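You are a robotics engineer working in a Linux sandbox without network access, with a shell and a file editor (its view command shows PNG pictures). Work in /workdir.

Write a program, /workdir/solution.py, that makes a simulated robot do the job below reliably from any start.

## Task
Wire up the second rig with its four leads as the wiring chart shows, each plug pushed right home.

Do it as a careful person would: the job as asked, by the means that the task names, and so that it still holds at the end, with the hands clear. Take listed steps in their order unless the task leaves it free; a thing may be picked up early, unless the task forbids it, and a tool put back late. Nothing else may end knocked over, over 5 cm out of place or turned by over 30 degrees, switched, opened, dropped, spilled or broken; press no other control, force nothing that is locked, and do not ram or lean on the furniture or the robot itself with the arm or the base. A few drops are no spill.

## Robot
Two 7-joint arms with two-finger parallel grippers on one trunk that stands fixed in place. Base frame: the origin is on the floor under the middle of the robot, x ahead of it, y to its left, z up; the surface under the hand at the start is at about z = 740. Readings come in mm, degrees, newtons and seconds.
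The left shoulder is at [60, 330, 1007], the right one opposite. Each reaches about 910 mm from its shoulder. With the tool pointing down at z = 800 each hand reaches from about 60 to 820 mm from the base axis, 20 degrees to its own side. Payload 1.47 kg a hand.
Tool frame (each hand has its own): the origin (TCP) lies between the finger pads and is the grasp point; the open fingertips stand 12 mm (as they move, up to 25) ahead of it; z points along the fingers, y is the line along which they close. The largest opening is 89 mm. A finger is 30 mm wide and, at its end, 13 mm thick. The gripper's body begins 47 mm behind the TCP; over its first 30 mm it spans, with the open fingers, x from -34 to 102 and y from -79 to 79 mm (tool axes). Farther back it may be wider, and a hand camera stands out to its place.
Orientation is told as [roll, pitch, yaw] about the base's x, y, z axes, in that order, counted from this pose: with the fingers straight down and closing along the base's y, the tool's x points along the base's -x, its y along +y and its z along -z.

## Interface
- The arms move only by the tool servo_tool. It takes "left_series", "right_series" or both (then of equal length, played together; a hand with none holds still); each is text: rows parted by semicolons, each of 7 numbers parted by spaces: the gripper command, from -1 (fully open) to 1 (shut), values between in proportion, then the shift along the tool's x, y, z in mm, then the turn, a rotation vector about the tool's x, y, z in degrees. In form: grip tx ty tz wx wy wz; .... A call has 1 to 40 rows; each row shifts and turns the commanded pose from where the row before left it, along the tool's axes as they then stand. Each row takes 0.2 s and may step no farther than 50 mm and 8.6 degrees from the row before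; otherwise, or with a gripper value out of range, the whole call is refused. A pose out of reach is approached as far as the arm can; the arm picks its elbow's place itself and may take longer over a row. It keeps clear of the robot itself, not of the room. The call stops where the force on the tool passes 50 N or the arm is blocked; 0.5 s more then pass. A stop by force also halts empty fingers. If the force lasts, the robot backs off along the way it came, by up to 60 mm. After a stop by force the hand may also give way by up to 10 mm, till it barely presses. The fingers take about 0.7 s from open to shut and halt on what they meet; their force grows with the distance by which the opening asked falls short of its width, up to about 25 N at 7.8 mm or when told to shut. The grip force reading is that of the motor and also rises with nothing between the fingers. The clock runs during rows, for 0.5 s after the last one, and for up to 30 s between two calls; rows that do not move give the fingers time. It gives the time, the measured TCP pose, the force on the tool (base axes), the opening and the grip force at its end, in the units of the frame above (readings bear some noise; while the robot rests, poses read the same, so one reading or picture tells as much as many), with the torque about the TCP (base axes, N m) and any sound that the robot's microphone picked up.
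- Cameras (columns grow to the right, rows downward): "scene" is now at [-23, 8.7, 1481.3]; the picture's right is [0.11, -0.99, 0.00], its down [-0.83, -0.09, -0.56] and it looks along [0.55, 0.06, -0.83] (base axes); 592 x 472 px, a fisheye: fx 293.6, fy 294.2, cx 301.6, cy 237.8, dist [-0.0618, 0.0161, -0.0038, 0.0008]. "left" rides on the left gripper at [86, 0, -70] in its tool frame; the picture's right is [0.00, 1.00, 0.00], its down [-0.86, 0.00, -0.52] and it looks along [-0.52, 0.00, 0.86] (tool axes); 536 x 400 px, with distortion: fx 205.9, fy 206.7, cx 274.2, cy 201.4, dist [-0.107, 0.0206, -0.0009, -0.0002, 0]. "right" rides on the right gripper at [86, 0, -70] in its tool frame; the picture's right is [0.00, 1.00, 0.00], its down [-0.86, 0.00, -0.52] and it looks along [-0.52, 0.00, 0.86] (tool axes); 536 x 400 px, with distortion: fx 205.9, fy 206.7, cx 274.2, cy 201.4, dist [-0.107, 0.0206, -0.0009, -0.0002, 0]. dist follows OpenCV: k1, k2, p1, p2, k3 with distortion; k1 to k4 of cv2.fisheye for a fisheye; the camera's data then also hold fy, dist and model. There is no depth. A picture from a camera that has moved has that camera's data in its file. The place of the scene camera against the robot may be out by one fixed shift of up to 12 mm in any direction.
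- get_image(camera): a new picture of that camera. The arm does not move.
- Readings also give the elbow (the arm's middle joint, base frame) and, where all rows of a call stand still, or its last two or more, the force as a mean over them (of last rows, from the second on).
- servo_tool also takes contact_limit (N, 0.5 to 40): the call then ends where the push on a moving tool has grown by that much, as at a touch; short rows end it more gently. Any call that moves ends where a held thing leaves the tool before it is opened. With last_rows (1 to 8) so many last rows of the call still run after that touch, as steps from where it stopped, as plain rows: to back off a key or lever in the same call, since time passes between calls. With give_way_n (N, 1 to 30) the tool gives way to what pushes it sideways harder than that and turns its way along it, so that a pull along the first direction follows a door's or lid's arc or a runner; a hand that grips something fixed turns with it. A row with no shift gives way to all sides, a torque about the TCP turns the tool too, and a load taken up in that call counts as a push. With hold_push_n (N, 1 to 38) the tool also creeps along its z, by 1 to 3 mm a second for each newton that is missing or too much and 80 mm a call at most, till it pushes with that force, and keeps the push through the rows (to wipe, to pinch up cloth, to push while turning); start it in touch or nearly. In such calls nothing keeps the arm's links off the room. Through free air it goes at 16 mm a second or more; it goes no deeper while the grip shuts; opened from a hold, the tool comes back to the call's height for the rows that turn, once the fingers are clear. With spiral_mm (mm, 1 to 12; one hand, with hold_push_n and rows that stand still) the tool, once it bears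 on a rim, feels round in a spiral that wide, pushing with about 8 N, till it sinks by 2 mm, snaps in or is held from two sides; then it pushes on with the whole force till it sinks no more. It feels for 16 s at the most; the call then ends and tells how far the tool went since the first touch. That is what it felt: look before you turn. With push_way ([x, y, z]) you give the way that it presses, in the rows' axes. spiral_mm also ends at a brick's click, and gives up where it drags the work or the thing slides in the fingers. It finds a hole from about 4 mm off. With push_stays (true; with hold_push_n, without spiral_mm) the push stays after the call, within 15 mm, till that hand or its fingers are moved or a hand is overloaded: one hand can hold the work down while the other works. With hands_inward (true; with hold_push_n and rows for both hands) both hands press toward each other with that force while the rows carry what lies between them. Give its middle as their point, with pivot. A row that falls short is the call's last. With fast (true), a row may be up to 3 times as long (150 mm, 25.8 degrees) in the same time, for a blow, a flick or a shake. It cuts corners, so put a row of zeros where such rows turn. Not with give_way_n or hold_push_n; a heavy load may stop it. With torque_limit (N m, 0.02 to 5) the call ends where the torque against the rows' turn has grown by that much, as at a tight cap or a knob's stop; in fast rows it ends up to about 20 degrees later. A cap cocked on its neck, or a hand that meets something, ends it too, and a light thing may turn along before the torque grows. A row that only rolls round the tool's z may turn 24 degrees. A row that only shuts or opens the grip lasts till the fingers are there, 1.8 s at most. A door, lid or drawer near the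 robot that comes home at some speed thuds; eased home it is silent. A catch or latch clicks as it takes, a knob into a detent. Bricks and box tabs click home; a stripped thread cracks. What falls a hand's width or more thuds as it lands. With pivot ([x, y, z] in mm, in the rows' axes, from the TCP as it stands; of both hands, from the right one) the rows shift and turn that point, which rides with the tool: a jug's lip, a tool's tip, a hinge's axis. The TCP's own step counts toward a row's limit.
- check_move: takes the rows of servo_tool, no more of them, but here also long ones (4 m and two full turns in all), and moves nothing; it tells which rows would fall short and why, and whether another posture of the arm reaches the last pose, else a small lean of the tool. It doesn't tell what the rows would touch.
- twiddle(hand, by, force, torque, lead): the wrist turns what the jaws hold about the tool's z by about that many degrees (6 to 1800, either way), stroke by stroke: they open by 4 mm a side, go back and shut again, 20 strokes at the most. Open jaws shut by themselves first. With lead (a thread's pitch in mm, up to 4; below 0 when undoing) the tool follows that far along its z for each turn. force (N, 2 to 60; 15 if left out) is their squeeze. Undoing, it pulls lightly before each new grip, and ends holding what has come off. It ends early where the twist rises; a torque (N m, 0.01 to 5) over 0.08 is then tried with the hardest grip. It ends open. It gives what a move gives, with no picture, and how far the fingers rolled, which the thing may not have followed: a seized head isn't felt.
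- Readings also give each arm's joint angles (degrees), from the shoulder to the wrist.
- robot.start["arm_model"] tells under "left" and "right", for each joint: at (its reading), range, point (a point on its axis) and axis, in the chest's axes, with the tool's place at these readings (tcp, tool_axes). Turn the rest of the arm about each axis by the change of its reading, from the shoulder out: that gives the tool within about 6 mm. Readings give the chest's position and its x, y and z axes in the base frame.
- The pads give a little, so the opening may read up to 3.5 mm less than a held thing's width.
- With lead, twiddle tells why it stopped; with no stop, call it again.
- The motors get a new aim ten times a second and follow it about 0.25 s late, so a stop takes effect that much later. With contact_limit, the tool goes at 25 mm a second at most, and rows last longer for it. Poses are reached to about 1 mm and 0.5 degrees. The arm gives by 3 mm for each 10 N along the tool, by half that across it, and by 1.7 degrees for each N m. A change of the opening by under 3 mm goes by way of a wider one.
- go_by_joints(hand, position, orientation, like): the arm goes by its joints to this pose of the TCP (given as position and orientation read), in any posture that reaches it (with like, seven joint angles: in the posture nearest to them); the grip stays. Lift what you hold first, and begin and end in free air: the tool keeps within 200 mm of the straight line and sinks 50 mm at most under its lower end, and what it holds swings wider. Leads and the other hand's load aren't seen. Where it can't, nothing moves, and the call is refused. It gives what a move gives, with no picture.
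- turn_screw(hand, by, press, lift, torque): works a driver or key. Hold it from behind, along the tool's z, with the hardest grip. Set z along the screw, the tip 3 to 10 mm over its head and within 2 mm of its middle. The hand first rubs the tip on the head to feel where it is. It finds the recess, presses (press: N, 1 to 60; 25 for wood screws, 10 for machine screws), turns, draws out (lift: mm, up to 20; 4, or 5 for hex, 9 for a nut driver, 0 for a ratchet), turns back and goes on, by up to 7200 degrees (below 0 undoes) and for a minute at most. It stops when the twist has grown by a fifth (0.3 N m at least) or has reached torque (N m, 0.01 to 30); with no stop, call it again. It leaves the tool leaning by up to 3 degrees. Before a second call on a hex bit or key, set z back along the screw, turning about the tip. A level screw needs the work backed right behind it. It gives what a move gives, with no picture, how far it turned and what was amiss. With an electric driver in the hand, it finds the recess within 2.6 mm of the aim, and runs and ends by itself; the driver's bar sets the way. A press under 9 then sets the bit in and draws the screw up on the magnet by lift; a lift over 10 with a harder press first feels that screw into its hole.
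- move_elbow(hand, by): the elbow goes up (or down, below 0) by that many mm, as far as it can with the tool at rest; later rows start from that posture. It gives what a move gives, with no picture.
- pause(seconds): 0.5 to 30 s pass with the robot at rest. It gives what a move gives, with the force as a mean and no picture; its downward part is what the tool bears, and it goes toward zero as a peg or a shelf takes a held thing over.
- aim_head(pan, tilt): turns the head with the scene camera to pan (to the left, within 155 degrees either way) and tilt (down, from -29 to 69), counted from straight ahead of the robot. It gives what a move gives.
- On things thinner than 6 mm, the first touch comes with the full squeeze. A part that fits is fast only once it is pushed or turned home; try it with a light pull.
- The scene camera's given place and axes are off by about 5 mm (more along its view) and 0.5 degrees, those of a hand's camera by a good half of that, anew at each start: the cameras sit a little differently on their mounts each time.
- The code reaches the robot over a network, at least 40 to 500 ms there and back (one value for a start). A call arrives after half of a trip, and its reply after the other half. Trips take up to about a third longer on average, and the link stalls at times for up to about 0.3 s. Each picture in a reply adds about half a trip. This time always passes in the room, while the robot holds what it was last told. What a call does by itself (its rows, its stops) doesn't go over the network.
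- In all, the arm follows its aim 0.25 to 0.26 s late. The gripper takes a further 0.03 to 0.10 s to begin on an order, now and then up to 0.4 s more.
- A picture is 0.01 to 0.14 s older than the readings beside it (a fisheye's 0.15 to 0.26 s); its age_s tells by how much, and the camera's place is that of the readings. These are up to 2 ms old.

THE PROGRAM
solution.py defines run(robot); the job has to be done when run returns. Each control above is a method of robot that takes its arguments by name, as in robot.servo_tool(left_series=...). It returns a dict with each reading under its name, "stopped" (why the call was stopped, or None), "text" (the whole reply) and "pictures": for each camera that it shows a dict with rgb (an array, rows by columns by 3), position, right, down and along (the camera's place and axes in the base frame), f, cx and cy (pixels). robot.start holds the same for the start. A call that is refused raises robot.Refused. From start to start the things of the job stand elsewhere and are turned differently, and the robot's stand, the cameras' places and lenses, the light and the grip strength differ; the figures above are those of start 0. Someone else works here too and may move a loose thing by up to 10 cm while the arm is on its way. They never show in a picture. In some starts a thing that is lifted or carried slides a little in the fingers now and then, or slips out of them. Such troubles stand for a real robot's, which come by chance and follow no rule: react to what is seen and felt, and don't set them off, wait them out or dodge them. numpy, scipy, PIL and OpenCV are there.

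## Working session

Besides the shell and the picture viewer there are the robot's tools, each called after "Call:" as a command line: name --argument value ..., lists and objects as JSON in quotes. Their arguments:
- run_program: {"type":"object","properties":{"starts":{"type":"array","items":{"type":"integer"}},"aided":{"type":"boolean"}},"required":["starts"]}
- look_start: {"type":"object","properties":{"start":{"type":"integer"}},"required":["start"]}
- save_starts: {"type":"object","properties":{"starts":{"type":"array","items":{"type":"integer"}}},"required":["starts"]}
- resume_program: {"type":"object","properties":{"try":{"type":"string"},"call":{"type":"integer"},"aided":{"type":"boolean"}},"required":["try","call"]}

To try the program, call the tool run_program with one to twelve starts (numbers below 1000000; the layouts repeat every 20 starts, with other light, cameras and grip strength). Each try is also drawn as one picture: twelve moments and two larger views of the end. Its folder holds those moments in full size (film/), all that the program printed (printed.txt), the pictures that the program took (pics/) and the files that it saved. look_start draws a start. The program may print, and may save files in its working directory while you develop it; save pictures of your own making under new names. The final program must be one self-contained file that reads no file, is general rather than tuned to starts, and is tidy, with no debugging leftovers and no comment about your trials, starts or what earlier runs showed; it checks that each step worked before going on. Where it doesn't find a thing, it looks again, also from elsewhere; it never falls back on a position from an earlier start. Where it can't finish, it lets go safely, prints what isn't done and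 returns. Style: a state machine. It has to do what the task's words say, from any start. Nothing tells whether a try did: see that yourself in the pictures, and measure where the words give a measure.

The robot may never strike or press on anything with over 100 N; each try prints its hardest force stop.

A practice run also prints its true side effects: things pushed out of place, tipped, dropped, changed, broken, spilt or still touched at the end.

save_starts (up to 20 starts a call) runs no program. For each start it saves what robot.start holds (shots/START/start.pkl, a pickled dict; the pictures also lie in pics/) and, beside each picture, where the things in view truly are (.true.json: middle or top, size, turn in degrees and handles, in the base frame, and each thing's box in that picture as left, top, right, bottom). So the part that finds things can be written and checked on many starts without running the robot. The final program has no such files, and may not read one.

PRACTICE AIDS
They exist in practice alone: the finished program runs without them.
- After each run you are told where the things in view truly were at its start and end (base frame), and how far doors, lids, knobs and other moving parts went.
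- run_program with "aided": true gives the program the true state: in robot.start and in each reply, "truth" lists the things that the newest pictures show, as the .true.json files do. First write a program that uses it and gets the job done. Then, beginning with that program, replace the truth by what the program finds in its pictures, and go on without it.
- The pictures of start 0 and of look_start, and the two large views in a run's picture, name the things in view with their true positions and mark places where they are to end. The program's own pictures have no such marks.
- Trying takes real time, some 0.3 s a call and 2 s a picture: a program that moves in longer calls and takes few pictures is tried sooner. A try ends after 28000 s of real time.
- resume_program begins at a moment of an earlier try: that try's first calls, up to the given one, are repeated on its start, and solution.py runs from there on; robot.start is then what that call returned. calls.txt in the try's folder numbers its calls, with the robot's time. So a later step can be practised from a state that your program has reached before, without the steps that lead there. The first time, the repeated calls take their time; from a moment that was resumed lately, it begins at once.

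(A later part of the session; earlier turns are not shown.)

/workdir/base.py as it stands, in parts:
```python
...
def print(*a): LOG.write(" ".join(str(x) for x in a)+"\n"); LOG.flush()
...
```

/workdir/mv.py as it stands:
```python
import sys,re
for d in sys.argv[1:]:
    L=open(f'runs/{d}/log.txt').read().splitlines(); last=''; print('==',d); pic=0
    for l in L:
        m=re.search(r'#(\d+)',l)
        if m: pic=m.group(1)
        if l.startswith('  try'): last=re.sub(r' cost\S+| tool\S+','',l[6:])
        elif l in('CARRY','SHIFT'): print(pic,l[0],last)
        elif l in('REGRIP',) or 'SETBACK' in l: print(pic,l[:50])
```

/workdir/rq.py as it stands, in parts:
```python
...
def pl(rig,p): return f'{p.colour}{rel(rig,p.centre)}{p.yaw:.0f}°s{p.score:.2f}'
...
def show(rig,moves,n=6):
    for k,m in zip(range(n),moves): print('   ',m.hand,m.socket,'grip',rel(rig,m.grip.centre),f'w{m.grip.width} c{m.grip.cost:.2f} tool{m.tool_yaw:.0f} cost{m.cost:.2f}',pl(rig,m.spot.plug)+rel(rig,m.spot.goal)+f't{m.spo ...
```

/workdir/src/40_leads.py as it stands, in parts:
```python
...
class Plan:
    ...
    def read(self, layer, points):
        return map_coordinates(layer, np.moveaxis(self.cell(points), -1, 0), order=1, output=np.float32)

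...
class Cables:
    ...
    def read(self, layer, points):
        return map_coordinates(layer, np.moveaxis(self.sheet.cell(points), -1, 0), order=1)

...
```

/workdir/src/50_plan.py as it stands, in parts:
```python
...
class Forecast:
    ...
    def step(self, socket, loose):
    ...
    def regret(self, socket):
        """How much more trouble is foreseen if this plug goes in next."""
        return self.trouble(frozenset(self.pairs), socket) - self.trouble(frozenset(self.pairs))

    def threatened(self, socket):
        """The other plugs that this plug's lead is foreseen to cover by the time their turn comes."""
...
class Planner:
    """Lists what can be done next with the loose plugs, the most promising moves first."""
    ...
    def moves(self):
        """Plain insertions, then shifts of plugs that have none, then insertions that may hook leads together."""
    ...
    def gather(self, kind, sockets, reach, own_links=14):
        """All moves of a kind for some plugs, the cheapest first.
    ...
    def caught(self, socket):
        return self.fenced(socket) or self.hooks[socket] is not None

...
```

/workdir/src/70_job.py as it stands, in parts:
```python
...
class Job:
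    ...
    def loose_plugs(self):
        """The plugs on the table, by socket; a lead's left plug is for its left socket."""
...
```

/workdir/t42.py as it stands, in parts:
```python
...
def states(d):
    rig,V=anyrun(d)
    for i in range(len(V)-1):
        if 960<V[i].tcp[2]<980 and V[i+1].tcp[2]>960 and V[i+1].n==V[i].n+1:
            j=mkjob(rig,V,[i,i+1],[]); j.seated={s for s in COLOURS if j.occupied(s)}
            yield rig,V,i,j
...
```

```bash
cd /workdir; python3 lv.py 030_start905524 s; python3 lv.py 030_start522361 s;  python3 lv.py 030_start614229 s; python3 lv.py 030_start196351 s; python3 lv.py 030_start389128 s; python3 lv.py 030_start842710 g 'seat'
```

```text
== runs/030_start905524
40 shift left computer ARM blue[491 315]-26°s0.92 grip[491 315] w17 c0.00 tool-26 cost1.65 blue[446 300]-26°s1.00[446 300]
212 spiral the left tool went since the first touch: [8.6, 1.4, 1.2] | heard: snap | stopped in row 8 (left hand): it sank and bears again, or is held from two sides;
224 shift left driver DATA blue[524 366]44°s0.82 grip[450 290] w3.5 c0.94 tool46 cost22.27 blue[378 215]45°s1.00[304 139]
279 shift left keypad OUT yellow[533 -168]-17°s0.91 grip[391 -68] w3.5 c3.51 tool81 cost25.08 yellow[465 -86]-79°s1.00[509 81]
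304 shift right keypad OUT yellow[532 -168]-19°s0.93 grip[420 -117] w3.5 c4.48 tool-36 cost28.18 yellow[476 -97]-75°s1.00[474 23]
313 SETBACK a move was stopped: stopped in row 8 (right hand): touch pose now lies on the row's line, as far along as the tool got
313 SETBACK the yellow lead was held back
316 #316 t646 r [438.4 -68.5 768.8] [-0.1 0.0 -62.2] F[-0.7 -0.4 0.8] w14.8 q[-87 -34 122 128 45 42 -115]  heard: pop
338 REGRIP
342 SETBACK the fingers came down on something
363 REGRIP
367 SETBACK the fingers came down on something
388 REGRIP
428 shift right keypad OUT yellow[531 -185]-33°s0.88 grip[468 -143] w3.5 c4.14 tool-36 cost30.30 yellow[393 -140]-10°s1.00[319 -126]
437 SETBACK a move was stopped: stopped in row 6 (right hand): touch pose now lies on the row's line, as far along as the tool got
437 SETBACK the yellow lead was held back
447 not occupied camera OUT {}
465 REGRIP
502 shift right keypad OUT yellow[525 -186]-32°s0.81 grip[400 -96] w3.5 c2.79 tool-47 cost32.92 yellow[462 -81]-88°s1.00[502 64]
523 shift right keypad OUT yellow[519 -184]-33°s0.78 grip[513 -180] w12 c3.55 tool-33 cost34.53 yellow[489 -229]0°s1.00[482 -229]
532 #532 t1056 r [481.8 -229.2 807.5] [-0.1 -0.3 0.4] F[0.3 0.4 -0.4] w12.2 q[-65 83 95 129 -82 89 -116] {'contact_limit': 5} heard: pop
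562 shift right camera OUT white[521 -225]-23°s0.98 grip[534 -231] w17 c1.55 tool-23 cost25.48 white[506 -180]0°s1.00[520 -180]
647 REGRIP
677 END rounds 1 clock 1334.3 calls 677 seated 8
== runs/030_start522361
40 shift right computer KEYS yellow[476 -77]-23°s0.95 grip[476 -77] w12 c0.00 tool-23 cost1.09 yellow[506 -92]-23°s1.00[506 -92]
61 shift right keypad OUT yellow[452 -132]-23°s0.95 grip[452 -132] w12 c0.00 tool-23 cost1.18 yellow[407 -177]-23°s1.00[407 -177]
179 spiral the right tool went since the first touch: [5.2, -0.7, 0.2] | heard: snap | stopped in row 8 (right hand): it sank and bears again, or is held from two si
245 shift left supply OUT red[459 181]-88°s0.91 grip[459 181] w12 c0.00 tool92 cost21.23 red[339 211]-0°s1.00[339 211]
254 SETBACK a move was stopped: stopped in row 14 (left hand): touch pose now lies on the row's line, as far along as the tool got
254 SETBACK the red lead was held back
273 shift left supply OUT red[412 192]-88°s0.87 grip[423 251] w3.5 c0.91 tool56 cost24.41 red[386 254]-39°s1.00[348 301]
321 shift right computer KEYS yellow[513 -91]-34°s0.74 grip[461 -60] w3.5 c0.81 tool-24 cost24.53 yellow[509 -90]-6°s1.00[449 -87]
342 shift right computer KEYS yellow[510 -83]-2°s0.90 grip[435 -84] w3.5 c0.78 tool6 cost26.69 yellow[481 -84]0°s1.00[406 -87]
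351 SETBACK a move was stopped: stopped in row 7 (right hand): touch pose now lies on the row's line, as far along as the tool got
351 SETBACK the yellow lead was held back
368 shift right computer KEYS yellow[489 -71]7°s0.95 grip[371 -128] w3.5 c1.30 tool-116 cost29.99 yellow[454 -97]54°s1.00[433 -219]
426 REGRIP
437 REGRIP
467 END rounds 1 clock 969.6 calls 467 seated 8
== runs/030_start614229
44 shift right keypad OUT yellow[457 -172]-10°s0.92 grip[457 -172] w12 c0.00 tool-10 cost0.94 yellow[427 -202]-10°s1.00[427 -202]
65 shift left driver DATA blue[386 261]13°s0.94 grip[386 261] w17 c0.00 tool13 cost1.52 blue[371 246]13°s1.00[371 246]
101 SETBACK the left hand fell short of its pose
101 SETBACK the red lead was held back
250 shift left computer ARM blue[401 202]12°s0.89 grip[343 189] w3.5 c0.70 tool15 cost21.53 blue[371 171]61°s1.00[343 119]
298 shift left supply OUT red[496 321]10°s0.90 grip[454 313] w3.5 c0.62 tool14 cost23.69 red[468 320]-3°s1.00[425 321]
346 shift left driver DATA blue[400 271]75°s0.89 grip[384 213] w3.5 c0.70 tool75 cost24.02 blue[349 220]30°s1.00[297 190]
387 SETBACK the left hand fell short of its pose
388 SETBACK the left hand fell short of its pose
407 REGRIP
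437 END rounds 3 clock 911.4 calls 437 seated 8
== runs/030_start196351
40 shift right computer KEYS yellow[462 -240]-30°s0.94 grip[462 -240] w12 c0.00 tool-30 cost1.16 yellow[507 -210]-30°s1.00[507 -210]
61 shift left computer ARM blue[506 136]1°s0.93 grip[506 136] w17 c0.00 tool1 cost0.81 blue[506 91]1°s1.00[506 91]
109 shift right computer KEYS yellow[492 -239]10°s0.95 grip[492 -239] w12 c0.00 tool10 cost1.50 yellow[507 -194]10°s1.00[507 -194]
173 spiral the right tool went since the first touch: [7.4, 4.0, 10.3] | stopped in row 8 (right hand): the held thing left the tool; the commanded pose is now the
195 REGRIP
232 shift left driver POWER red[427 33]-30°s0.91 grip[427 33] w12 c0.00 tool-30 cost1.31 red[412 -27]-30°s1.00[412 -27]
334 shift right keypad OUT yellow[444 -264]-98°s0.93 grip[442 -278] w12 c0.23 tool-98 cost21.07 yellow[399 -279]0°s1.00[413 -279]
382 shift left supply OUT red[489 46]-5°s0.66 grip[482 46] w12 c1.60 tool-5 cost22.85 red[459 1]0°s1.00[452 1]
387 SETBACK the fingers came down on something
399 shift left supply OUT red[485 33]-22°s0.79 grip[408 79] w3.5 c1.81 tool125 cost25.78 red[390 158]-54°s1.00[349 239]
408 SETBACK a move was stopped: stopped in row 8 (left hand): touch pose now lies on the row's line, as far along as the tool got
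408 SETBACK the red lead was held back
422 shift left supply OUT red[434 47]-66°s0.92 grip[437 40] w12 c0.19 tool-66 cost28.35 red[404 32]0°s1.00[411 32]
479 REGRIP
509 END rounds 1 clock 1125.4 calls 509 seated 8
== runs/030_start389128
67 shift left driver DATA blue[470 160]-19°s0.94 grip[470 160] w17 c0.00 tool-19 cost1.07 blue[515 114]-19°s1.00[515 114]
115 shift right computer CAM white[488 -70]4°s0.96 grip[488 -70] w17 c0.00 tool4 cost0.88 white[458 -40]4°s1.00[458 -40]
244 shift left computer ARM blue[525 119]-44°s0.96 grip[525 119] w17 c0.03 tool-44 cost20.86 blue[525 74]-0°s1.00[525 74]
270 SETBACK the fingers came down on something
287 SETBACK the fingers came down on something
299 shift left driver DATA blue[510 121]-24°s0.89 grip[523 115] w17 c0.80 tool-24 cost24.24 blue[450 61]-0°s1.00[464 61]
320 shift left driver DATA blue[452 61]-25°s0.94 grip[459 58] w17 c0.12 tool-25 cost25.85 blue[482 61]-0°s1.00[489 61]
341 shift left computer ARM blue[449 19]-93°s0.94 grip[449 19] w17 c0.00 tool87 cost28.21 blue[434 19]-0°s1.00[434 19]
430 END rounds 0 clock 863.3 calls 430 seated 8
== runs/030_start842710
seat supply OUT gap1.1 yaw1.9 pitch-0.9 fault0.6 [558 239 766] yaw3 pitch0
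seat driver POWER gap0.8 yaw-0.6 pitch-0.3 fault0.2 [559 161 766] yaw0 pitch0
seat driver DATA gap0.7 yaw-0.5 pitch0.0 fault0.1 [558 105 766] yaw0 pitch0
seat computer ARM gap0.8 yaw-1.5 pitch0.7 fault0.4 [558 31 766] yaw0 pitch0
seat computer KEYS gap0.4 yaw-0.6 pitch-0.5 fault0.2 [561 -65 766] yaw0 pitch0
seat keypad OUT gap0.6 yaw-0.8 pitch-1.9 fault0.5 [561 -197 766] yaw0 pitch0
seat computer CAM gap1.1 yaw-1.0 pitch-0.0 fault0.6 [559 -113 766] yaw0 pitch1
seat camera OUT gap0.6 yaw0.3 pitch-1.8 fault0.5 [559 -288 766] yaw0 pitch0
END rounds 0 clock 673.8 calls 333 seated 8
```

```bash
cd /workdir; python3 rp.py 030_start905524 v/a.png 0:24
```

```text
18 tops
```

View /workdir/v/a.png

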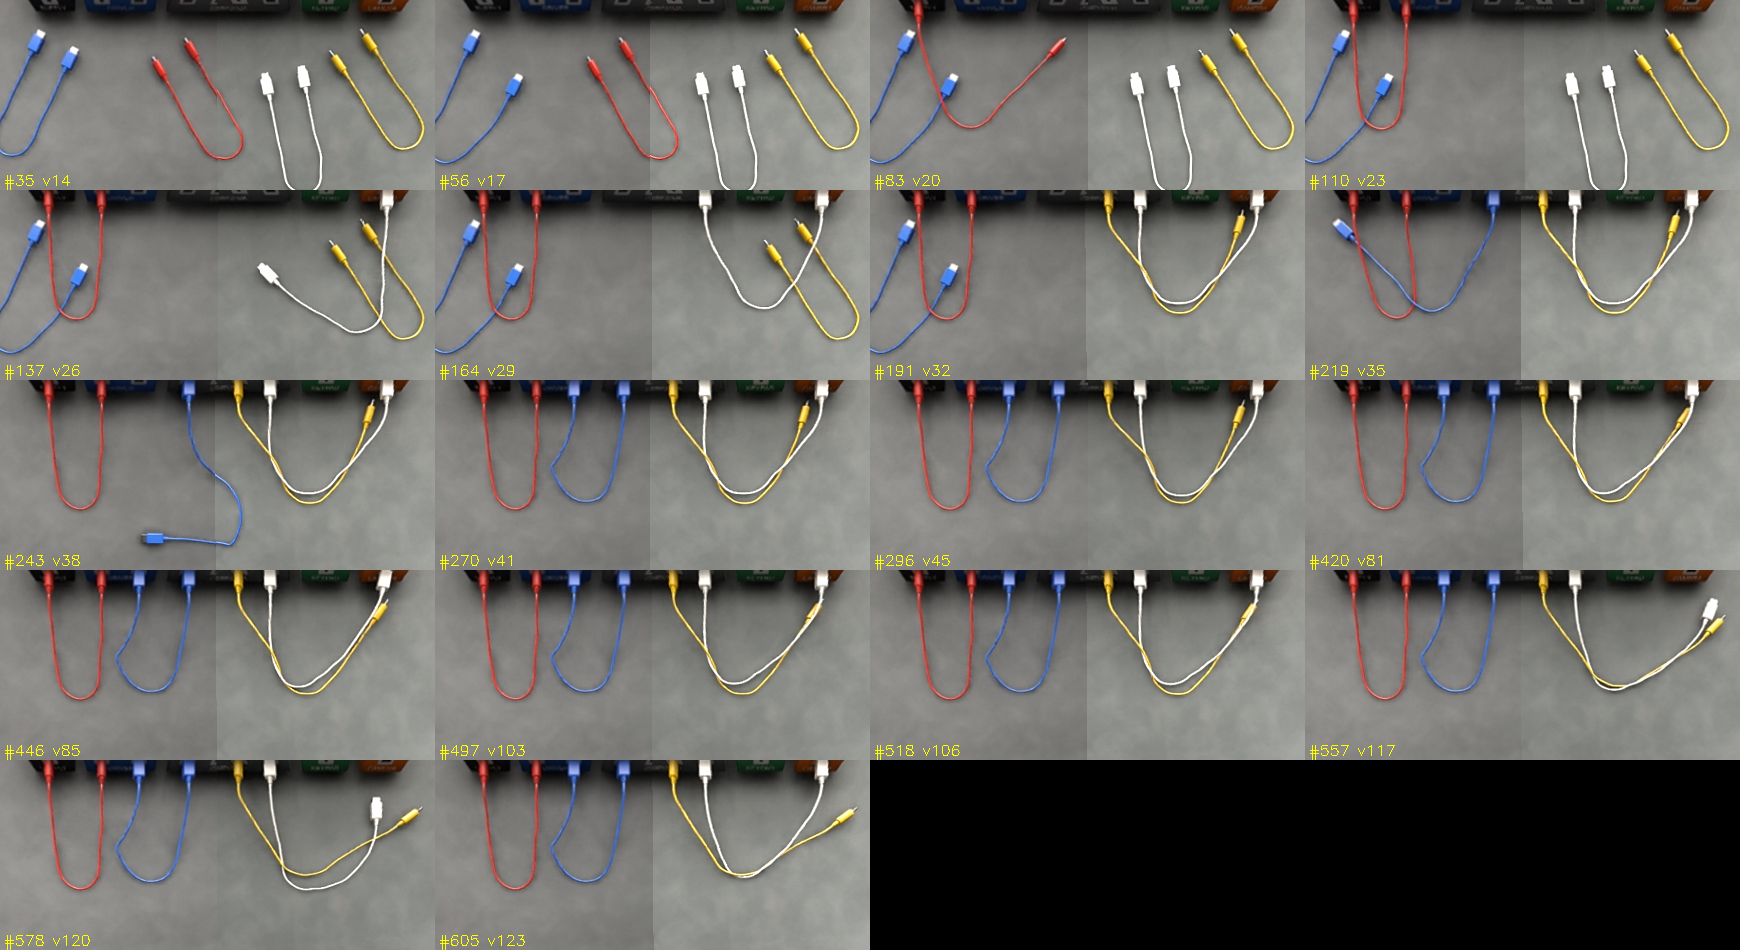

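```bash
cd /workdir; python3 lv.py 030_start614229 92 106 200 | cut -c1-200; python3 lv.py 030_start614229 383 392 200; python3 lv.py 030_start196351 164 176 330
```

```text
== runs/030_start614229
#92 t186 r [386.2 -323.7 968.5] [-0.1 0.0 0.5] F[-0.2 0.4 0.3] w88.8 q[-100 66 124 139 -49 92 -133]
try left supply OUT red[440 124]15°s0.91 grip[432 122] w12 c0.00 tool15 cost0.51
GRIP
#94 t191 l [429.1 119.6 813.9] [0.0 -0.3 15.3] F[-0.4 0.5 -0.7] w23.6 q[-88 -14 118 137 20 38 -150]
#95 t192 l [431.4 121.9 806.8] [0.0 -0.2 15.3] F[-1.0 -0.4 0.6] w23.6 q[-90 -16 120 137 22 37 -152]
#96 t194 l [433.2 121.6 800.6] [0.0 -0.2 15.3] F[-0.6 0.1 -0.8] w23.6 q[-91 -17 121 137 24 37 -153]
#97 t197 l [433.5 122.0 771.5] [0.2 0.2 15.3] F[0.1 0.7 0.1] w23.6 q[-97 -22 128 136 32 34 -159] {'contact_limit': 4}
#98 t198 l [433.7 122.4 769.9] [0.2 0.2 15.3] F[-0.1 -0.6 -0.3] w23.6 q[-97 -23 128 136 32 34 -159]
#99 t199 l [432.5 121.4 768.2] [0.2 0.2 15.3] F[0.4 -0.1 0.3] w23.6 q[-97 -23 129 136 33 34 -159]
#100 t200 l [432.6 121.8 768.2] [-0.3 0.4 15.3] F[1.1 0.3 0.1] w11.9 q[-98 -23 129 136 33 34 -160]
CARRY
#101 t211 l [489.9 314.9 808.1] [0.7 -0.1 2.2] F[0.8 0.6 -0.4] w11.9 q[-172 -8 174 137 0 35 -176] {'contact_limit': 5} left hand out of reach, approached as far as the arm can: row 20 (row 20: joint 3
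SETBACK the left hand fell short of its pose
SETBACK the red lead was held back
RECOVER
#102 t212 l [482.2 315.8 809.1] [0.7 -0.1 2.2] F[0.5 -0.9 -0.7] w11.9 q[-172 -7 174 138 0 35 -176]
#103 t216 l [482.1 315.4 770.0] [0.7 -0.1 2.2] F[-0.7 -0.1 1.3] w11.9 q[-172 -13 174 139 1 28 -176] {'contact_limit': 3}
#104 t217 l [482.2 315.1 770.2] [1.0 -0.2 2.2] F[-0.2 -0.6 0.2] w23.0 q[-171 -13 174 139 1 28 -176]
#105 t219 l [481.6 316.2 800.1] [1.0 -0.2 2.2] F[-0.4 -0.5 -0.5] w23.0 q[-170 -8 172 139 0 33 -176]
#106 t226 l [482.1 317.9 962.7] [1.0 -0.2 2.2] F[-0.5 0.1 0.0] w23.0 q[-136 11 141 127 -9 62 -168] {'contact_limit': 2.5}
WITHDRAW
== runs/030_start614229
#383 t808 l [552.1 205.0 789.6] [0.1 0.8 0.2] F[-19.7 2.4 10.3] w16.7 q[-143 -25 156 118 15 41 -176] {'hold_push_n': 18, 'push_way': [-1.0, -0.002, 0.001]} heard: snap
#384 t809 l [553.0 204.9 789.2] [0.2 0.8 0.1] F[-0.7 0.0 0.7] w27.7 q[-146 -24 159 118 13 40 -175]
#385 t811 l [543.4 204.5 819.4] [0.1 -0.2 0.1] F[0.7 -0.5 0.1] w27.7 q[-143 -19 156 121 11 42 -173]
#386 t818 l [543.6 205.3 960.8] [0.1 -0.2 0.1] F[-0.7 0.2 -0.7] w27.7 q[-136 -7 149 111 4 63 -168] {'contact_limit': 2.5}
INSPECT
EXAMINE
#387 t820 l [567.9 296.1 904.7] [0.7 0.0 0.7] F[0.2 -0.1 0.1] w88.6 q[-171 -11 175 114 0 55 -176]  left hand out of reach, approached as far as the arm can: row 6 (row 6: joint 3, 7 at its end (1 is a
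SETBACK the left hand fell short of its pose
RECOVER
WITHDRAW
#388 t821 l [550.1 310.2 912.5] [1.2 -0.2 1.2] F[0.8 0.9 0.3] w88.6 q[-171 -7 173 118 -0 55 -176]  left hand out of reach, approached as far as the arm can: row 3 (row 3: joint 3, 7 at its end (1 is a
SETBACK the left hand fell short of its pose
#389 t823 l [549.0 310.8 970.4] [1.2 -0.2 1.2] F[-0.6 -0.2 0.6] w88.6 q[-168 -4 170 112 -1 64 -176]
#390 t825 JOINTS left [-117 70 121 133 -54 97 -156] None
INSPECT
EXAMINE
#391 t828 l [594.7 390.5 845.4] [0.2 -0.1 0.2] F[1.7 -0.3 -0.8] w88.6 q[-69 66 86 105 -68 80 -146]
#392 pic 58 left r[559 340 766]0/90 r[559 261 766]0/90 b[558 205 766]0/90 b[558 131 766]0/90 y[561 35 766]0/90 y[561 -97 766]0/90 w[559 -12 766]0/90 w[559 -188 766]0/90
== runs/030_start196351
#164 t353 r [504.7 -198.0 768.1] [-0.1 -0.1 18.0] F[0.9 0.3 0.7] w23.5 q[-53 56 74 124 -67 60 -138]
#165 t355 r [504.6 -197.9 768.2] [-0.1 -0.1 18.0] F[-0.3 0.3 0.2] w11.7 q[-53 56 75 124 -67 60 -138]
CARRY
#166 t363 r [497.2 -63.7 810.4] [0.0 0.2 0.2] F[0.4 0.4 0.6] w11.5 q[-32 53 74 114 -59 64 -111] {'contact_limit': 5}
INSERT
#167 t365 r [519.5 -65.8 788.1] [0.0 0.2 0.3] F[-0.7 0.3 0.7] w11.5 q[-29 56 70 110 -61 63 -113]
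#168 t366 r [524.1 -65.3 788.0] [-0.1 -0.3 -0.2] F[0.6 -0.3 0.4] w11.5 q[-28 56 70 109 -61 63 -112]
#169 t367 r [527.8 -64.8 788.0] [0.0 0.2 -0.2] F[-0.5 0.5 -0.2] w11.5 q[-28 57 70 108 -61 64 -113]
#170 t368 r [530.7 -65.3 788.9] [0.0 0.2 -0.2] F[0.5 -0.1 -0.4] w11.5 q[-28 57 70 107 -60 64 -114]
#171 t369 r [534.1 -65.4 789.0] [0.2 -0.4 0.2] F[-0.9 -0.4 0.3] w11.5 q[-28 57 69 107 -61 64 -114]
#172 t372 r [545.5 -64.9 787.3] [0.0 0.4 0.3] F[-9.6 -2.7 0.7] w11.5 q[-26 58 68 104 -60 65 -116] {'hold_push_n': 9.0, 'push_way': [-1.0, -0.002, 0.003]}
gap 5.7 off [-5.7 0.1 -1.0]
#173 t387 r [552.6 -61.0 797.7] [3.9 0.0 0.1] F[1.1 0.0 0.0] w0.0 q[-28 57 69 104 -58 61 -118] {'hold_push_n': 14, 'push_way': [-1.0, -0.002, 0.003], 'spiral_mm': 7} the right tool went since the first touch: [7.4, 4.0, 10.3] | stopped in row 8 (right hand): the held thing left the tool; the commanded pose is now the
gap -1.4 off [1.4 4.0 9.4]
PRESS
#174 t390 r [557.1 -58.8 797.5] [3.8 0.5 0.6] F[-17.9 -5.2 4.1] w0.0 q[-26 58 68 102 -58 62 -119] {'hold_push_n': 18, 'push_way': [-1.0, -0.001, -0.0]}
#175 t392 r [556.9 -58.6 797.5] [3.8 0.5 0.5] F[0.2 0.5 -0.3] w22.5 q[-26 58 68 102 -57 62 -119]
#176 t394 r [550.0 -58.5 829.1] [4.2 -0.1 0.0] F[0.3 0.6 -1.1] w22.5 q[-29 54 72 104 -55 63 -119]
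```

```bash
cd /workdir; python3 rp.py 030_start389128 v/a.png 0:16; python3 rp.py 030_start522361 v/b.png 0:16; python3 -c "
import cv2,numpy as np
a=cv2.imread('v/a.png');b=cv2.imread('v/b.png');cv2.imwrite('v/a.png',np.vstack([a,b]))"
```

```text
16 tops
15 tops
```

View /workdir/v/a.png

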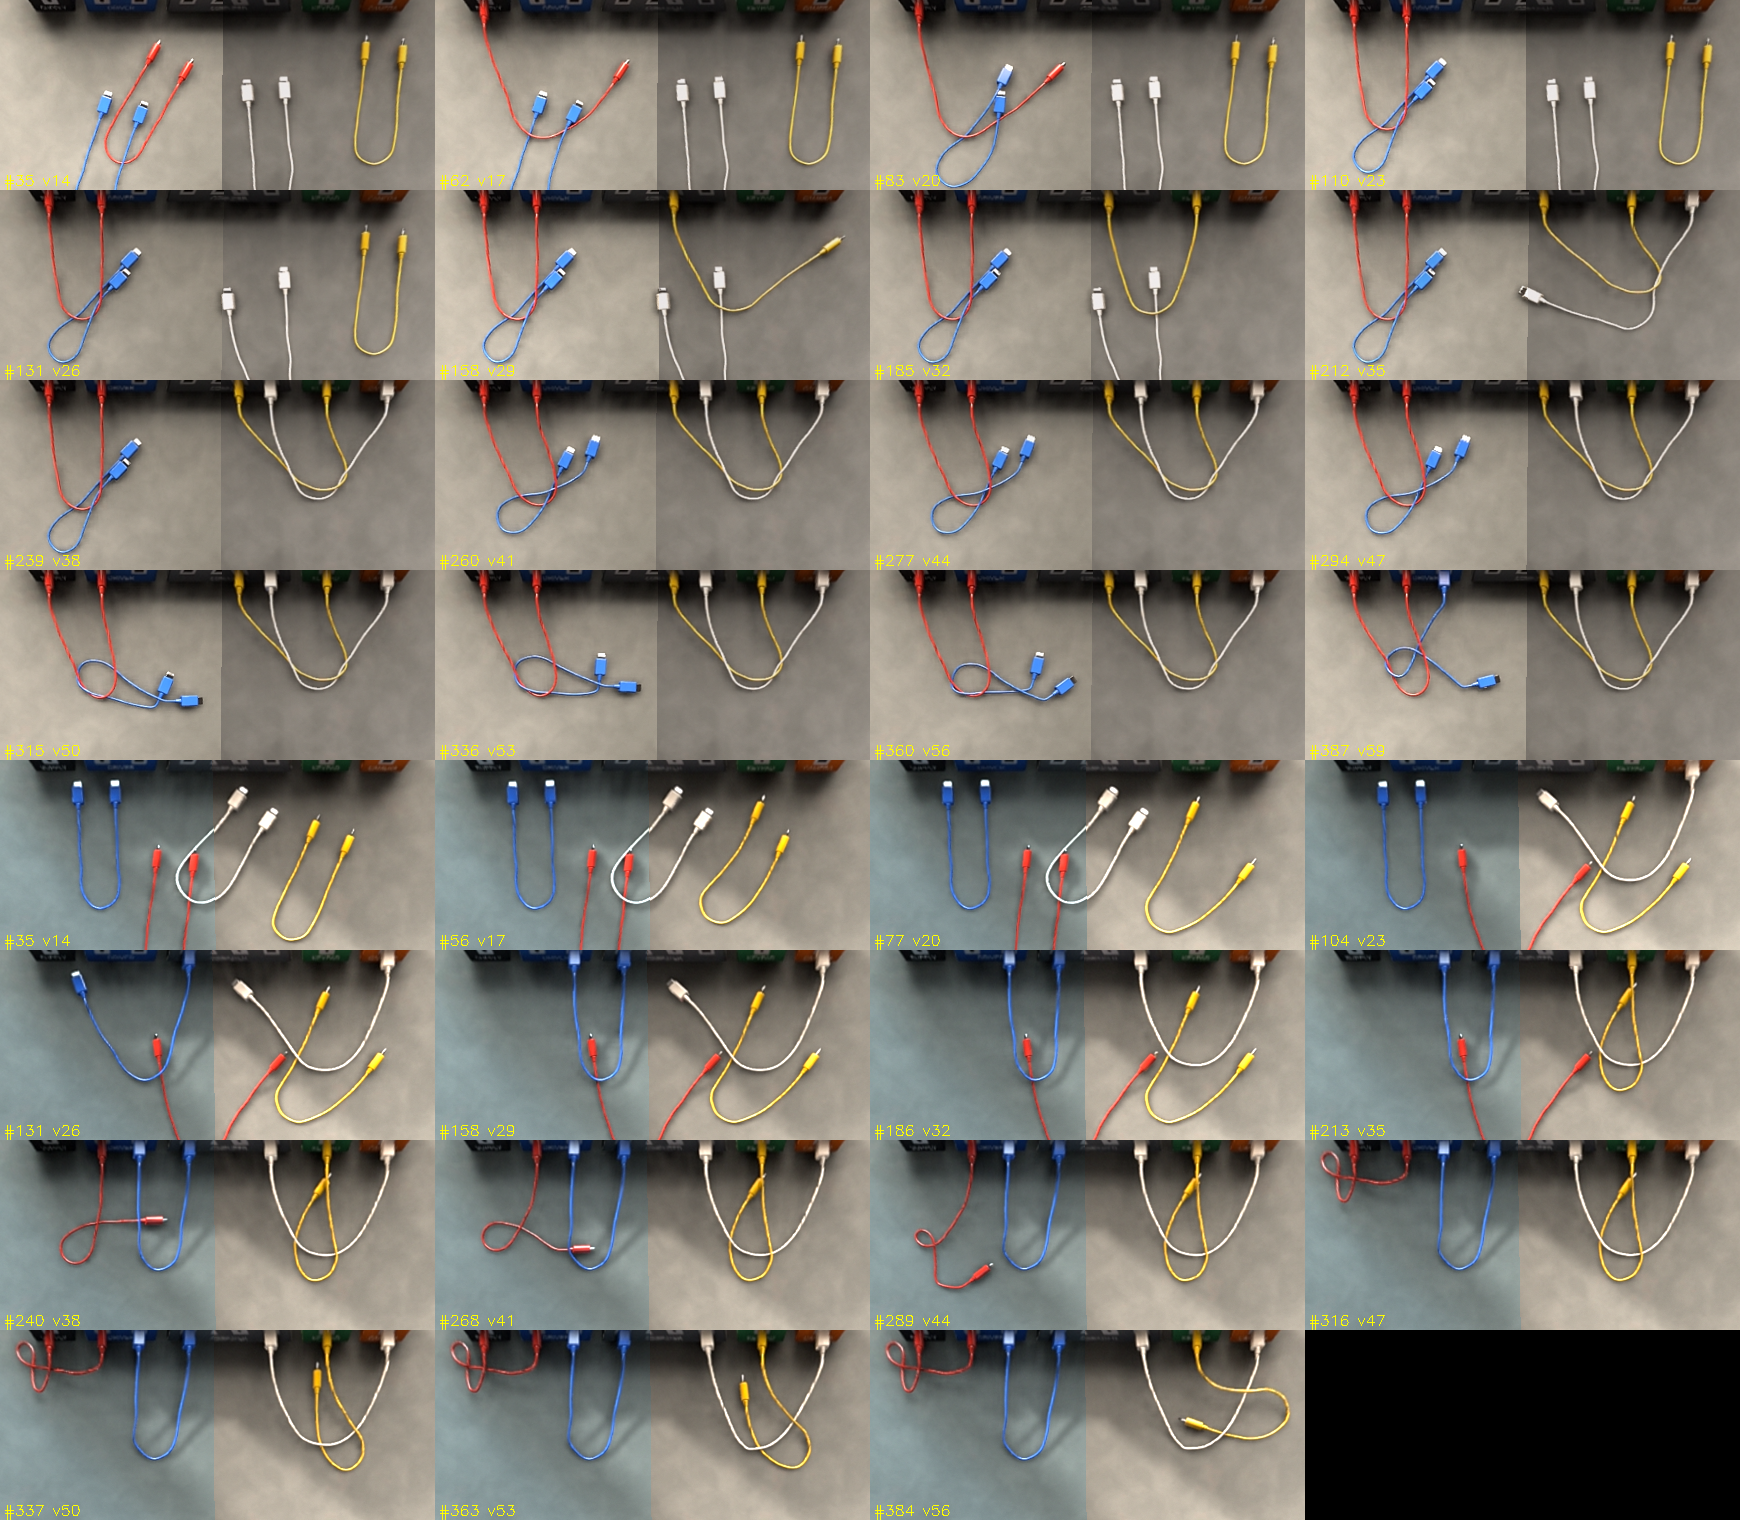

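```bash
cd /workdir; cat rq.py; cat t48.py | head -40; cat > t50.py <<'E'
import re,glob,collections
for d in sorted(glob.glob('runs/0*/log.txt')):
    L=open(d).read().splitlines(); last=''
    for i,l in enumerate(L):
        if l.startswith('  try'): last=re.search(r'(red|blue|yellow|white)',l).group(1)
        if l.startswith('  gap') and 'spiral' not in L[i-1]:
            nxt=[x for x in L[i+1:i+4] if x.strip().startswith('#')][0]
            print(last,l.split()[1],'spiral' if 'spiral' in nxt else 'press','snap' if 'snap' in nxt else '-')
E
python3 t50.py | sort | awk '{k=$1" "$3" "$4; a[k]=a[k]" "$2} END{for(k in a) print k":"a[k]}' | sort
```

```text
from rp import *
def _f(v,n=0): return '['+' '.join(f'{x:.{n}f}' for x in np.ravel(v))+']'
def rel(rig,p): return f'(b{rig.before(p):.0f} a{rig.along(p):.0f})'
def pl(rig,p): return f'{p.colour}{rel(rig,p.centre)}{p.yaw:.0f}°s{p.score:.2f}'
def mkjob(rig,V,idx,seated):
    j=Job.__new__(Job); j.rig=rig; j.seated=set(seated); j.vantages=1 if len(idx)<4 else 5
    j.plans=[Plan(V[i],rig,reach=300 if V[i].tcp[2]>870 else 200) for i in idx]; j.records={s:Record() for s in COLOURS}
    return j
def but(*names): return [s for s in COLOURS if not any(n in s for n in names)]
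def show(rig,moves,n=6):
    for k,m in zip(range(n),moves): print('   ',m.hand,m.socket,'grip',rel(rig,m.grip.centre),f'w{m.grip.width} c{m.grip.cost:.2f} tool{m.tool_yaw:.0f} cost{m.cost:.2f}',pl(rig,m.spot.plug)+rel(rig,m.spot.goal)+f't{m.spot.turn:.0f}' if m.spot else '')
from t42 import *
bad=[];n=0
for d in sys.argv[2:]:
    seen=set()
    for rig,V,i,j in states(d):
        pairs=j.loose_plugs()
        key=tuple((s,tuple(np.round(p.centre/12))) for s,p in pairs.items() if TWINS[s] in j.seated)
        if not key or key in seen: continue
        seen.add(key); P=Planner(rig,j.plans,pairs,j.seated,j.records); n+=1
        for s,h in P.hooks.items():
            if h is None: continue
            t=P.trails[s]; sh=Sheet(rig.place(0,rig.along(t[h]),6),-rig.inward,(-15,290),-rig.left,(-170,170),1/.62)
            c,sn=mosaic(V[i:i+2],sh); c=np.ascontiguousarray(np.clip(c*130/np.median(c[sn]),0,255).astype(np.uint8))
            q=sh.cell(t[h]); cv2.circle(c,(round(q[1]),round(q[0])),7,(0,255,0),1)
            cv2.putText(c,f'{d[9:]} v{i} {s[-5:]}',(3,c.shape[0]-5),0,.4,(255,255,0),1); bad.append(c)
print(n,len(bad)); pickle.dump(bad,open(sys.argv[1],'wb'))
blue press snap: 0.6 0.6 2.0 2.0 2.5 2.7 2.7 2.8 2.8 2.9 2.9 2.9 3.0 3.0 3.0 3.0 3.1 3.1 3.1 3.1 3.1 3.1 3.1 3.1 3.1 3.2 3.2 3.2 3.2 3.3 3.3 3.3 3.3 3.3 3.4 3.4 3.4 3.4 3.4 3.4 3.4 3.4 3.4 3.4 3.4 3.5 3.5 3.5 3.5 3.5 3.5 3.5 3.5 3.5 3.6 3.6 3.6 3.6 3.6 3.6 3.6 3.6 3.6 3.7 3.7 3.7 3.7 3.7 3.7 3.7 3.7 3.7 3.7 3.8 3.8 3.8 3.8 3.8 3.8 3.8 3.8 3.8 3.8 3.8 3.9 3.9 3.9 3.9 4.0 4.0 4.0 4.0 4.0 4.0 4.0 4.0 4.0 4.0 4.0 4.0 4.0 4.0 4.1 4.1 4.1 4.1 4.1 4.1 4.1 4.1 4.1 4.1 4.1 4.1 4.1 4.1 4.2 4.2 4.2 4.2 4.2 4.2 4.3 4.3 4.3 4.3 4.4 4.4 4.4 4.4 4.4 4.4 4.4 4.4 4.4 4.4 4.4 4.5 4.5 4.5 4.5 4.5 4.6 4.6 4.6 4.6 4.6 4.6 4.6 4.6 4.6 4.7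 4.7 4.7 4.7 4.7 4.7 4.7 4.8 4.8 4.9 4.9 4.9 5.0 5.1 5.3 5.3 5.3 6.3
blue spiral snap: 5.5 6.6 7.0 7.1 7.1 7.9
red press -: 5.5
red press snap: 1.1 1.5 1.8 1.8 1.9 1.9 1.9 1.9 1.9 1.9 1.9 2.0 2.1 2.2 2.2 2.2 2.2 2.2 2.2 2.3 2.3 2.3 2.3 2.3 2.3 2.4 2.5 2.5 2.5 2.5 2.5 2.6 2.6 2.6 2.6 2.6 2.7 2.7 2.7 2.7 2.7 2.7 2.7 2.7 2.7 2.7 2.7 2.7 2.8 2.8 2.8 2.8 2.8 2.8 2.8 2.8 2.8 2.8 2.8 2.9 2.9 2.9 2.9 3.0 3.0 3.0 3.0 3.0 3.0 3.0 3.0 3.0 3.0 3.1 3.1 3.1 3.1 3.1 3.2 3.2 3.2 3.2 3.2 3.2 3.2 3.2 3.2 3.2 3.3 3.3 3.3 3.3 3.3 3.3 3.3 3.3 3.3 3.4 3.4 3.4 3.4 3.4 3.4 3.4 3.4 3.4 3.5 3.5 3.5 3.5 3.5 3.5 3.5 3.5 3.5 3.5 3.6 3.6 3.6 3.6 3.6 3.6 3.6 3.6 3.7 3.7 3.7 3.7 3.7 3.7 3.7 3.8 3.8 3.8 3.8 3.8 3.8 3.8 3.9 3.9 3.9 3.9 3.9 3.9 3.9 3.9 4.0 4.0 4.0 4.0 4.0 4.0 4.0 4.0 4.0 4.0 4.1 4.1 4.1 4.1 4.1 4.2 4.2 4.2 4.2 4.4 4.4 4.5 4.6 4.7 4.8 4.9 5.4 5.7
red spiral snap: 5.7
white press -: 2.8
white press snap: 2.9 2.9 3.1 3.3 3.4 3.4 3.5 3.5 3.5 3.5 3.6 3.6 3.6 3.7 3.7 3.7 3.7 3.7 3.7 3.7 3.7 3.8 3.8 3.8 3.8 3.8 3.9 3.9 3.9 3.9 3.9 3.9 3.9 3.9 3.9 3.9 4.0 4.0 4.0 4.0 4.0 4.0 4.0 4.0 4.0 4.1 4.1 4.1 4.1 4.1 4.1 4.1 4.1 4.2 4.2 4.2 4.2 4.2 4.2 4.2 4.2 4.3 4.3 4.3 4.3 4.3 4.4 4.4 4.4 4.4 4.4 4.4 4.4 4.4 4.4 4.4 4.5 4.5 4.5 4.5 4.5 4.5 4.5 4.5 4.6 4.6 4.6 4.6 4.6 4.6 4.6 4.6 4.6 4.6 4.6 4.6 4.7 4.7 4.7 4.7 4.7 4.7 4.7 4.7 4.8 4.8 4.8 4.8 4.8 4.8 4.8 4.8 4.8 4.8 4.8 4.8 4.9 4.9 4.9 4.9 4.9 5.0 5.0 5.0 5.0 5.0 5.1 5.1 5.1 5.1 5.1 5.1 5.2 5.2 5.3 5.3 5.3 5.3 5.4 5.4 5.4 5.5 5.7 5.7 5.7 5.8 5.9 5.9 6.0 6.1 6.3 6.3
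white spiral -: 5.7
white spiral snap: 5.5 5.5 5.6 5.6 5.6 5.6 5.7 5.8 5.9 5.9 6.0 6.0 6.1 6.2 6.3 6.4 6.4 6.5 6.5 6.6 6.8 6.9 6.9 7.1 7.1 7.2 8.4 9.6
yellow press -: 10.0 9.2
yellow press snap: 1.3 1.3 1.6 1.7 1.9 1.9 2.0 2.1 2.2 2.2 2.2 2.2 2.2 2.2 2.2 2.2 2.2 2.2 2.3 2.4 2.4 2.4 2.4 2.4 2.5 2.5 2.5 2.5 2.5 2.6 2.6 2.6 2.7 2.7 2.7 2.7 2.7 2.7 2.7 2.8 2.8 2.8 2.8 2.8 2.8 2.8 2.8 2.9 2.9 2.9 2.9 2.9 2.9 2.9 2.9 3.0 3.0 3.0 3.0 3.0 3.0 3.0 3.1 3.1 3.1 3.1 3.1 3.1 3.1 3.1 3.1 3.1 3.1 3.1 3.2 3.2 3.2 3.2 3.3 3.3 3.3 3.3 3.3 3.3 3.3 3.4 3.4 3.4 3.4 3.4 3.4 3.4 3.4 3.4 3.4 3.4 3.5 3.5 3.5 3.5 3.5 3.5 3.5 3.5 3.5 3.6 3.6 3.6 3.6 3.6 3.6 3.6 3.7 3.7 3.7 3.7 3.7 3.7 3.7 3.7 3.8 3.8 3.8 3.8 3.8 3.8 3.8 3.8 3.9 3.9 3.9 4.0 4.0 4.0 4.0 4.0 4.0 4.0 4.0 4.0 4.0 4.0 4.1 4.1 4.1 4.1 4.1 4.1 4.2 4.2 4.2 4.3 4.3 4.4 4.5 4.5 4.5 4.5 4.5 4.5 4.6 4.6 4.6 4.7 4.7 4.7 4.7 4.7 4.8 4.8 4.9 4.9 5.4 5.6 5.6
yellow spiral -: 10.6 5.7 9.8
yellow spiral snap: 10.5 7.9 8.4
```

```bash
cd /workdir; cat t42.py | head -40; cat tl.py | head -30; cat ed.py; python3 mv.py 030_start522361 | head -12
```

```text
from rq import *
import glob,os
def states(d):
    rig,V=anyrun(d)
    for i in range(len(V)-1):
        if 960<V[i].tcp[2]<980 and V[i+1].tcp[2]>960 and V[i+1].n==V[i].n+1:
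            j=mkjob(rig,V,[i,i+1],[]); j.seated={s for s in COLOURS if j.occupied(s)}
            yield rig,V,i,j
if __name__=='__main__':
  bad=[];n=0;T=0
  for d in sys.argv[1:]:
    seen=set()
    for rig,V,i,j in states(d):
        pairs=j.loose_plugs(); ends={**{s:seated_plug(rig,s) for s in j.seated},**pairs}
        for s,p in ends.items():
            if TWINS[s] not in ends: continue
            key=(s,tuple(np.round(p.centre/6)),tuple(np.round(ends[TWINS[s]].centre/6)))
            if key in seen: continue
            seen.add(key); t0=time.time(); t=follow_cable(j.plans,rig,p); T+=time.time()-t0; n+=1
            miss=np.linalg.norm((t[-8:]-ends[TWINS[s]].point(-21))[:,:2],axis=1).min()
            if miss>28 and rig.before(t).max()<292:
                sh=Sheet(rig.place(0,rig.along(t.mean(0)),6),-rig.inward,(-15,310),-rig.left,(-170,170),1/.62)
                c,sn=mosaic(V[i:i+2],sh); c=np.ascontiguousarray(np.clip(c*130/np.median(c[sn]),0,255).astype(np.uint8))
                for q in sh.cell(t): cv2.circle(c,(round(q[1]),round(q[0])),1,(0,255,0),-1)
                cv2.putText(c,f'{d[9:]} v{i} {s[-5:]}',(3,c.shape[0]-5),0,.4,(255,255,0),1); bad.append(c)
  print(n,'traces',len(bad),'bad',T/n); bad=bad[:32]; bad+=[bad[0]*0]*(-len(bad)%8)
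  save('v/a.png',np.vstack([np.hstack(bad[k:k+8]) for k in range(0,len(bad),8)]))
import glob,json,cv2,numpy as np,pickle,sys,time
src=''.join(open(f).read() for f in sorted(glob.glob('/workdir/src/[1-8]*.py')))
exec(compile(src,'main','exec'),globals())
def save(path,rgb): cv2.imwrite(path,np.ascontiguousarray(np.clip(rgb,0,255).astype(np.uint8)[:,:,::-1]))
def loadview(path,opening=89,seat=np.zeros(6)):
    p=json.load(open(path.replace('.png','.json')));p['rgb']=cv2.imread(path)[:,:,::-1].copy()
    r,d,a=(np.array(p[k]) for k in('right','down','along'))
    x=-0.8563*d-0.5164*a; z=-0.5164*d+0.8563*a
    tool=np.array([x,r,z]).T
    return View(p,np.array(p['position'])-tool@[86,0,-70],tool,opening,seat)
def inkimg(p):
    im=np.zeros(p.seen.shape+(3,),np.float32)+40*p.seen[...,None]
    for c,rgb in dict(red=(255,0,0),blue=(40,90,255),yellow=(255,220,0),white=(255,255,255)).items(): im+=p.inks[c][...,None]*np.array(rgb)*.85
    return np.clip(im,0,255)
def drawplug(im,sheet,pl,col=(0,255,0)):
    L,W=pl.shape.length/2,pl.shape.width/2
    pts=sheet.cell(pl.point(np.array([L,-L,-L,L,L+8,L]),np.array([W,W,-W,-W,0,W])))[:,::-1]
    cv2.polylines(im,[np.round(pts*16).astype(np.int32)],False,col,1,cv2.LINE_AA,4)
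def loadrun(d):
    D=pickle.load(open(f'/workdir/runs/{d}/data.pkl','rb')); rig=Rig(*D['rig'][:2]); rig.sockets=D['rig'][2]; V=[]
    for h,p,t,R,o,tr,n in D['views']:
        p=dict(p); p['rgb']=cv2.imdecode(p['rgb'],1); v=View(p,t,R,o,D['seats'][h]); v.hand,v.truth,v.n=h,tr,n; V.append(v)
    return rig,V
def sub(path,old,new):
    s=open(path).read(); assert s.count(old)==1,(path,old[:60],s.count(old)); open(path,'w').write(s.replace(old,new))
def between(path,a,b,new):
    s=open(path).read(); i=s.index(a); j=s.index(b,i); open(path,'w').write(s[:i]+new+s[j:])
A='src/60_arms.py'; J='src/70_job.py'; P='src/50_plan.py'; H='src/10_head.py'; L='src/40_leads.py'; D='src/90_dev.py'; R='src/30_rig.py'; W='src/20_view.py'
== 030_start522361
48 S right computer KEYS yellow[476 -77]-23°s0.95 grip[476 -77] w12 c0.00 yellow[506 -92]-23°s1.00[506 -92]
69 S right keypad OUT yellow[452 -132]-23°s0.95 grip[452 -132] w12 c0.00 yellow[407 -177]-23°s1.00[407 -177]
90 C right camera OUT white[489 -3]-34°s0.98 grip[482 2] w17 c0.00 
117 C left computer ARM blue[532 243]2°s0.84 grip[524 242] w17 c0.00 
144 C left driver DATA blue[532 300]20°s0.92 grip[525 298] w17 c0.00 
171 C right computer CAM white[521 35]47°s0.85 grip[515 29] w17 c0.00 
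199 C right keypad OUT yellow[408 -179]-37°s0.92 grip[401 -174] w12 c0.00 
226 C left driver POWER red[408 -21]-41°s0.91 grip[402 -16] w12 c0.00 
253 S left supply OUT red[459 181]-88°s0.91 grip[459 181] w12 c0.00 red[339 211]-0°s1.00[339 211]
254   SETBACK a move was stopped: stopped in row 14 (l
254   SETBACK the red lead was held back
```

```bash
cd /workdir; cat > t51.py <<'E'
from t42 import *
def ex(d,vi):
    for rig,V,i,j in states(d):
        if i!=vi: continue
        pairs=j.loose_plugs(); P=Planner(rig,j.plans,pairs,j.seated,j.records); print(d,i)
        for s,p in pairs.items(): print('  ',s,pl(rig,p),f'regret{P.forecast.regret(s):.2f} step{P.forecast.step(s,frozenset(pairs)):.2f}',list(P.forecast.threatened(s)),'caught',P.caught(s))
        show(rig,P.gather(P.insertions,pairs,56),8); print(); show(rig,P.moves(),3)
ex('030_start522361',32); ex('030_start522361',14); ex('030_start905524',23)
E
python3 t51.py
```

```text
030_start522361 32
   supply OUT red(b142 a97)8°s0.94 regret0.00 step0.96 [] caught False
   driver POWER red(b165 a-97)-40°s0.87 regret14.70 step25.10 [] caught False
   computer KEYS yellow(b65 a-170)-23°s0.92 regret34.52 step0.14 ['driver POWER'] caught False
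   keypad OUT yellow(b164 a-256)-37°s0.94 regret0.00 step4.32 [] caught False
    right keypad OUT grip (b170 a-251) w12 c0.00 tool-37 cost0.56 
    left driver POWER grip (b171 a-92) w12 c0.83 tool-40 cost16.05 
    left computer KEYS grip (b72 a-167) w12 c0.00 tool-23 cost35.14 
    right computer KEYS grip (b72 a-167) w12 c0.00 tool-23 cost35.15 

    right keypad OUT grip (b170 a-251) w12 c0.00 tool-37 cost0.56 
    left driver POWER grip (b171 a-92) w12 c0.83 tool-40 cost16.05 
    left supply OUT grip (b217 a84) w3.5 c0.80 tool12 cost21.89 red(b202 a147)-59°s1.00(b244 a211)t-67
030_start522361 14
   supply OUT red(b143 a98)-6°s0.94 regret1.61 step1.40 ['driver DATA'] caught False
   driver POWER red(b150 a39)-6°s0.96 regret43.73 step43.19 ['computer ARM', 'driver DATA'] caught True
   driver DATA blue(b39 a226)3°s0.77 regret4.29 step4.29 ['supply OUT', 'driver POWER'] caught False
   computer ARM blue(b38 a165)0°s0.82 regret0.01 step0.00 ['supply OUT', 'driver POWER'] caught False
   computer KEYS yellow(b95 a-155)-23°s0.95 regret1.21 step0.03 ['camera OUT', 'computer CAM'] caught False
   keypad OUT yellow(b119 a-209)-23°s0.95 regret3.20 step2.95 [] caught False
   computer CAM white(b49 a-30)-33°s0.92 regret6.67 step6.67 ['computer KEYS', 'keypad OUT'] caught False
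   camera OUT white(b82 a-80)-33°s0.98 regret0.00 step0.01 ['computer KEYS', 'keypad OUT'] caught False
    right camera OUT grip (b89 a-75) w17 c0.00 tool-33 cost0.54 
    left computer ARM grip (b46 a165) w17 c0.00 tool0 cost0.56 
    left computer KEYS grip (b102 a-152) w12 c0.00 tool-23 cost1.80 
    right computer KEYS grip (b102 a-152) w12 c0.00 tool-23 cost1.83 
    left supply OUT grip (b151 a99) w12 c0.00 tool-6 cost2.12 
    right keypad OUT grip (b127 a-206) w12 c0.00 tool-23 cost3.76 
    left driver DATA grip (b47 a226) w17 c0.00 tool3 cost4.82 
    right computer CAM grip (b55 a-26) w17 c0.00 tool-33 cost7.28 

    right computer KEYS grip (b95 a-155) w12 c0.00 tool-23 cost1.08 yellow(b65 a-170)-23°s1.00(b65 a-170)t0
    right computer KEYS grip (b95 a-155) w12 c0.00 tool-23 cost1.11 yellow(b80 a-170)-23°s1.00(b80 a-170)t0
    right keypad OUT grip (b119 a-209) w12 c0.00 tool-23 cost1.18 yellow(b164 a-254)-23°s1.00(b164 a-254)t0
030_start905524 23
   driver DATA blue(b53 a293)-23°s0.83 regret3.00 step4.22 [] caught False
   computer ARM blue(b123 a224)-27°s0.89 regret0.00 step0.80 [] caught False
   computer KEYS yellow(b86 a-196)34°s0.91 regret0.38 step0.08 ['camera OUT', 'computer CAM'] caught False
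   keypad OUT yellow(b52 a-245)32°s0.91 regret5.71 step5.70 [] caught False
   computer CAM white(b124 a-80)12°s0.98 regret0.56 step0.56 ['keypad OUT'] caught False
   camera OUT white(b112 a-139)12°s0.99 regret0.00 step0.07 ['keypad OUT'] caught False
    right camera OUT grip (b119 a-141) w17 c0.00 tool12 cost0.53 
    left computer ARM grip (b130 a227) w17 c0.29 tool-27 cost0.83 
    right computer KEYS grip (b93 a-200) w12 c0.00 tool34 cost1.01 
    right computer CAM grip (b131 a-82) w17 c0.00 tool12 cost1.16 
    left computer CAM grip (b131 a-82) w17 c0.00 tool12 cost1.18 
    right keypad OUT grip (b58 a-249) w12 c0.00 tool32 cost6.27 

    right camera OUT grip (b119 a-141) w17 c0.00 tool12 cost0.53 
    left computer ARM grip (b130 a227) w17 c0.29 tool-27 cost0.83 
    right computer CAM grip (b124 a-80) w17 c0.00 tool12 cost1.10 white(b64 a-95)12°s1.00(b64 a-95)t0
```

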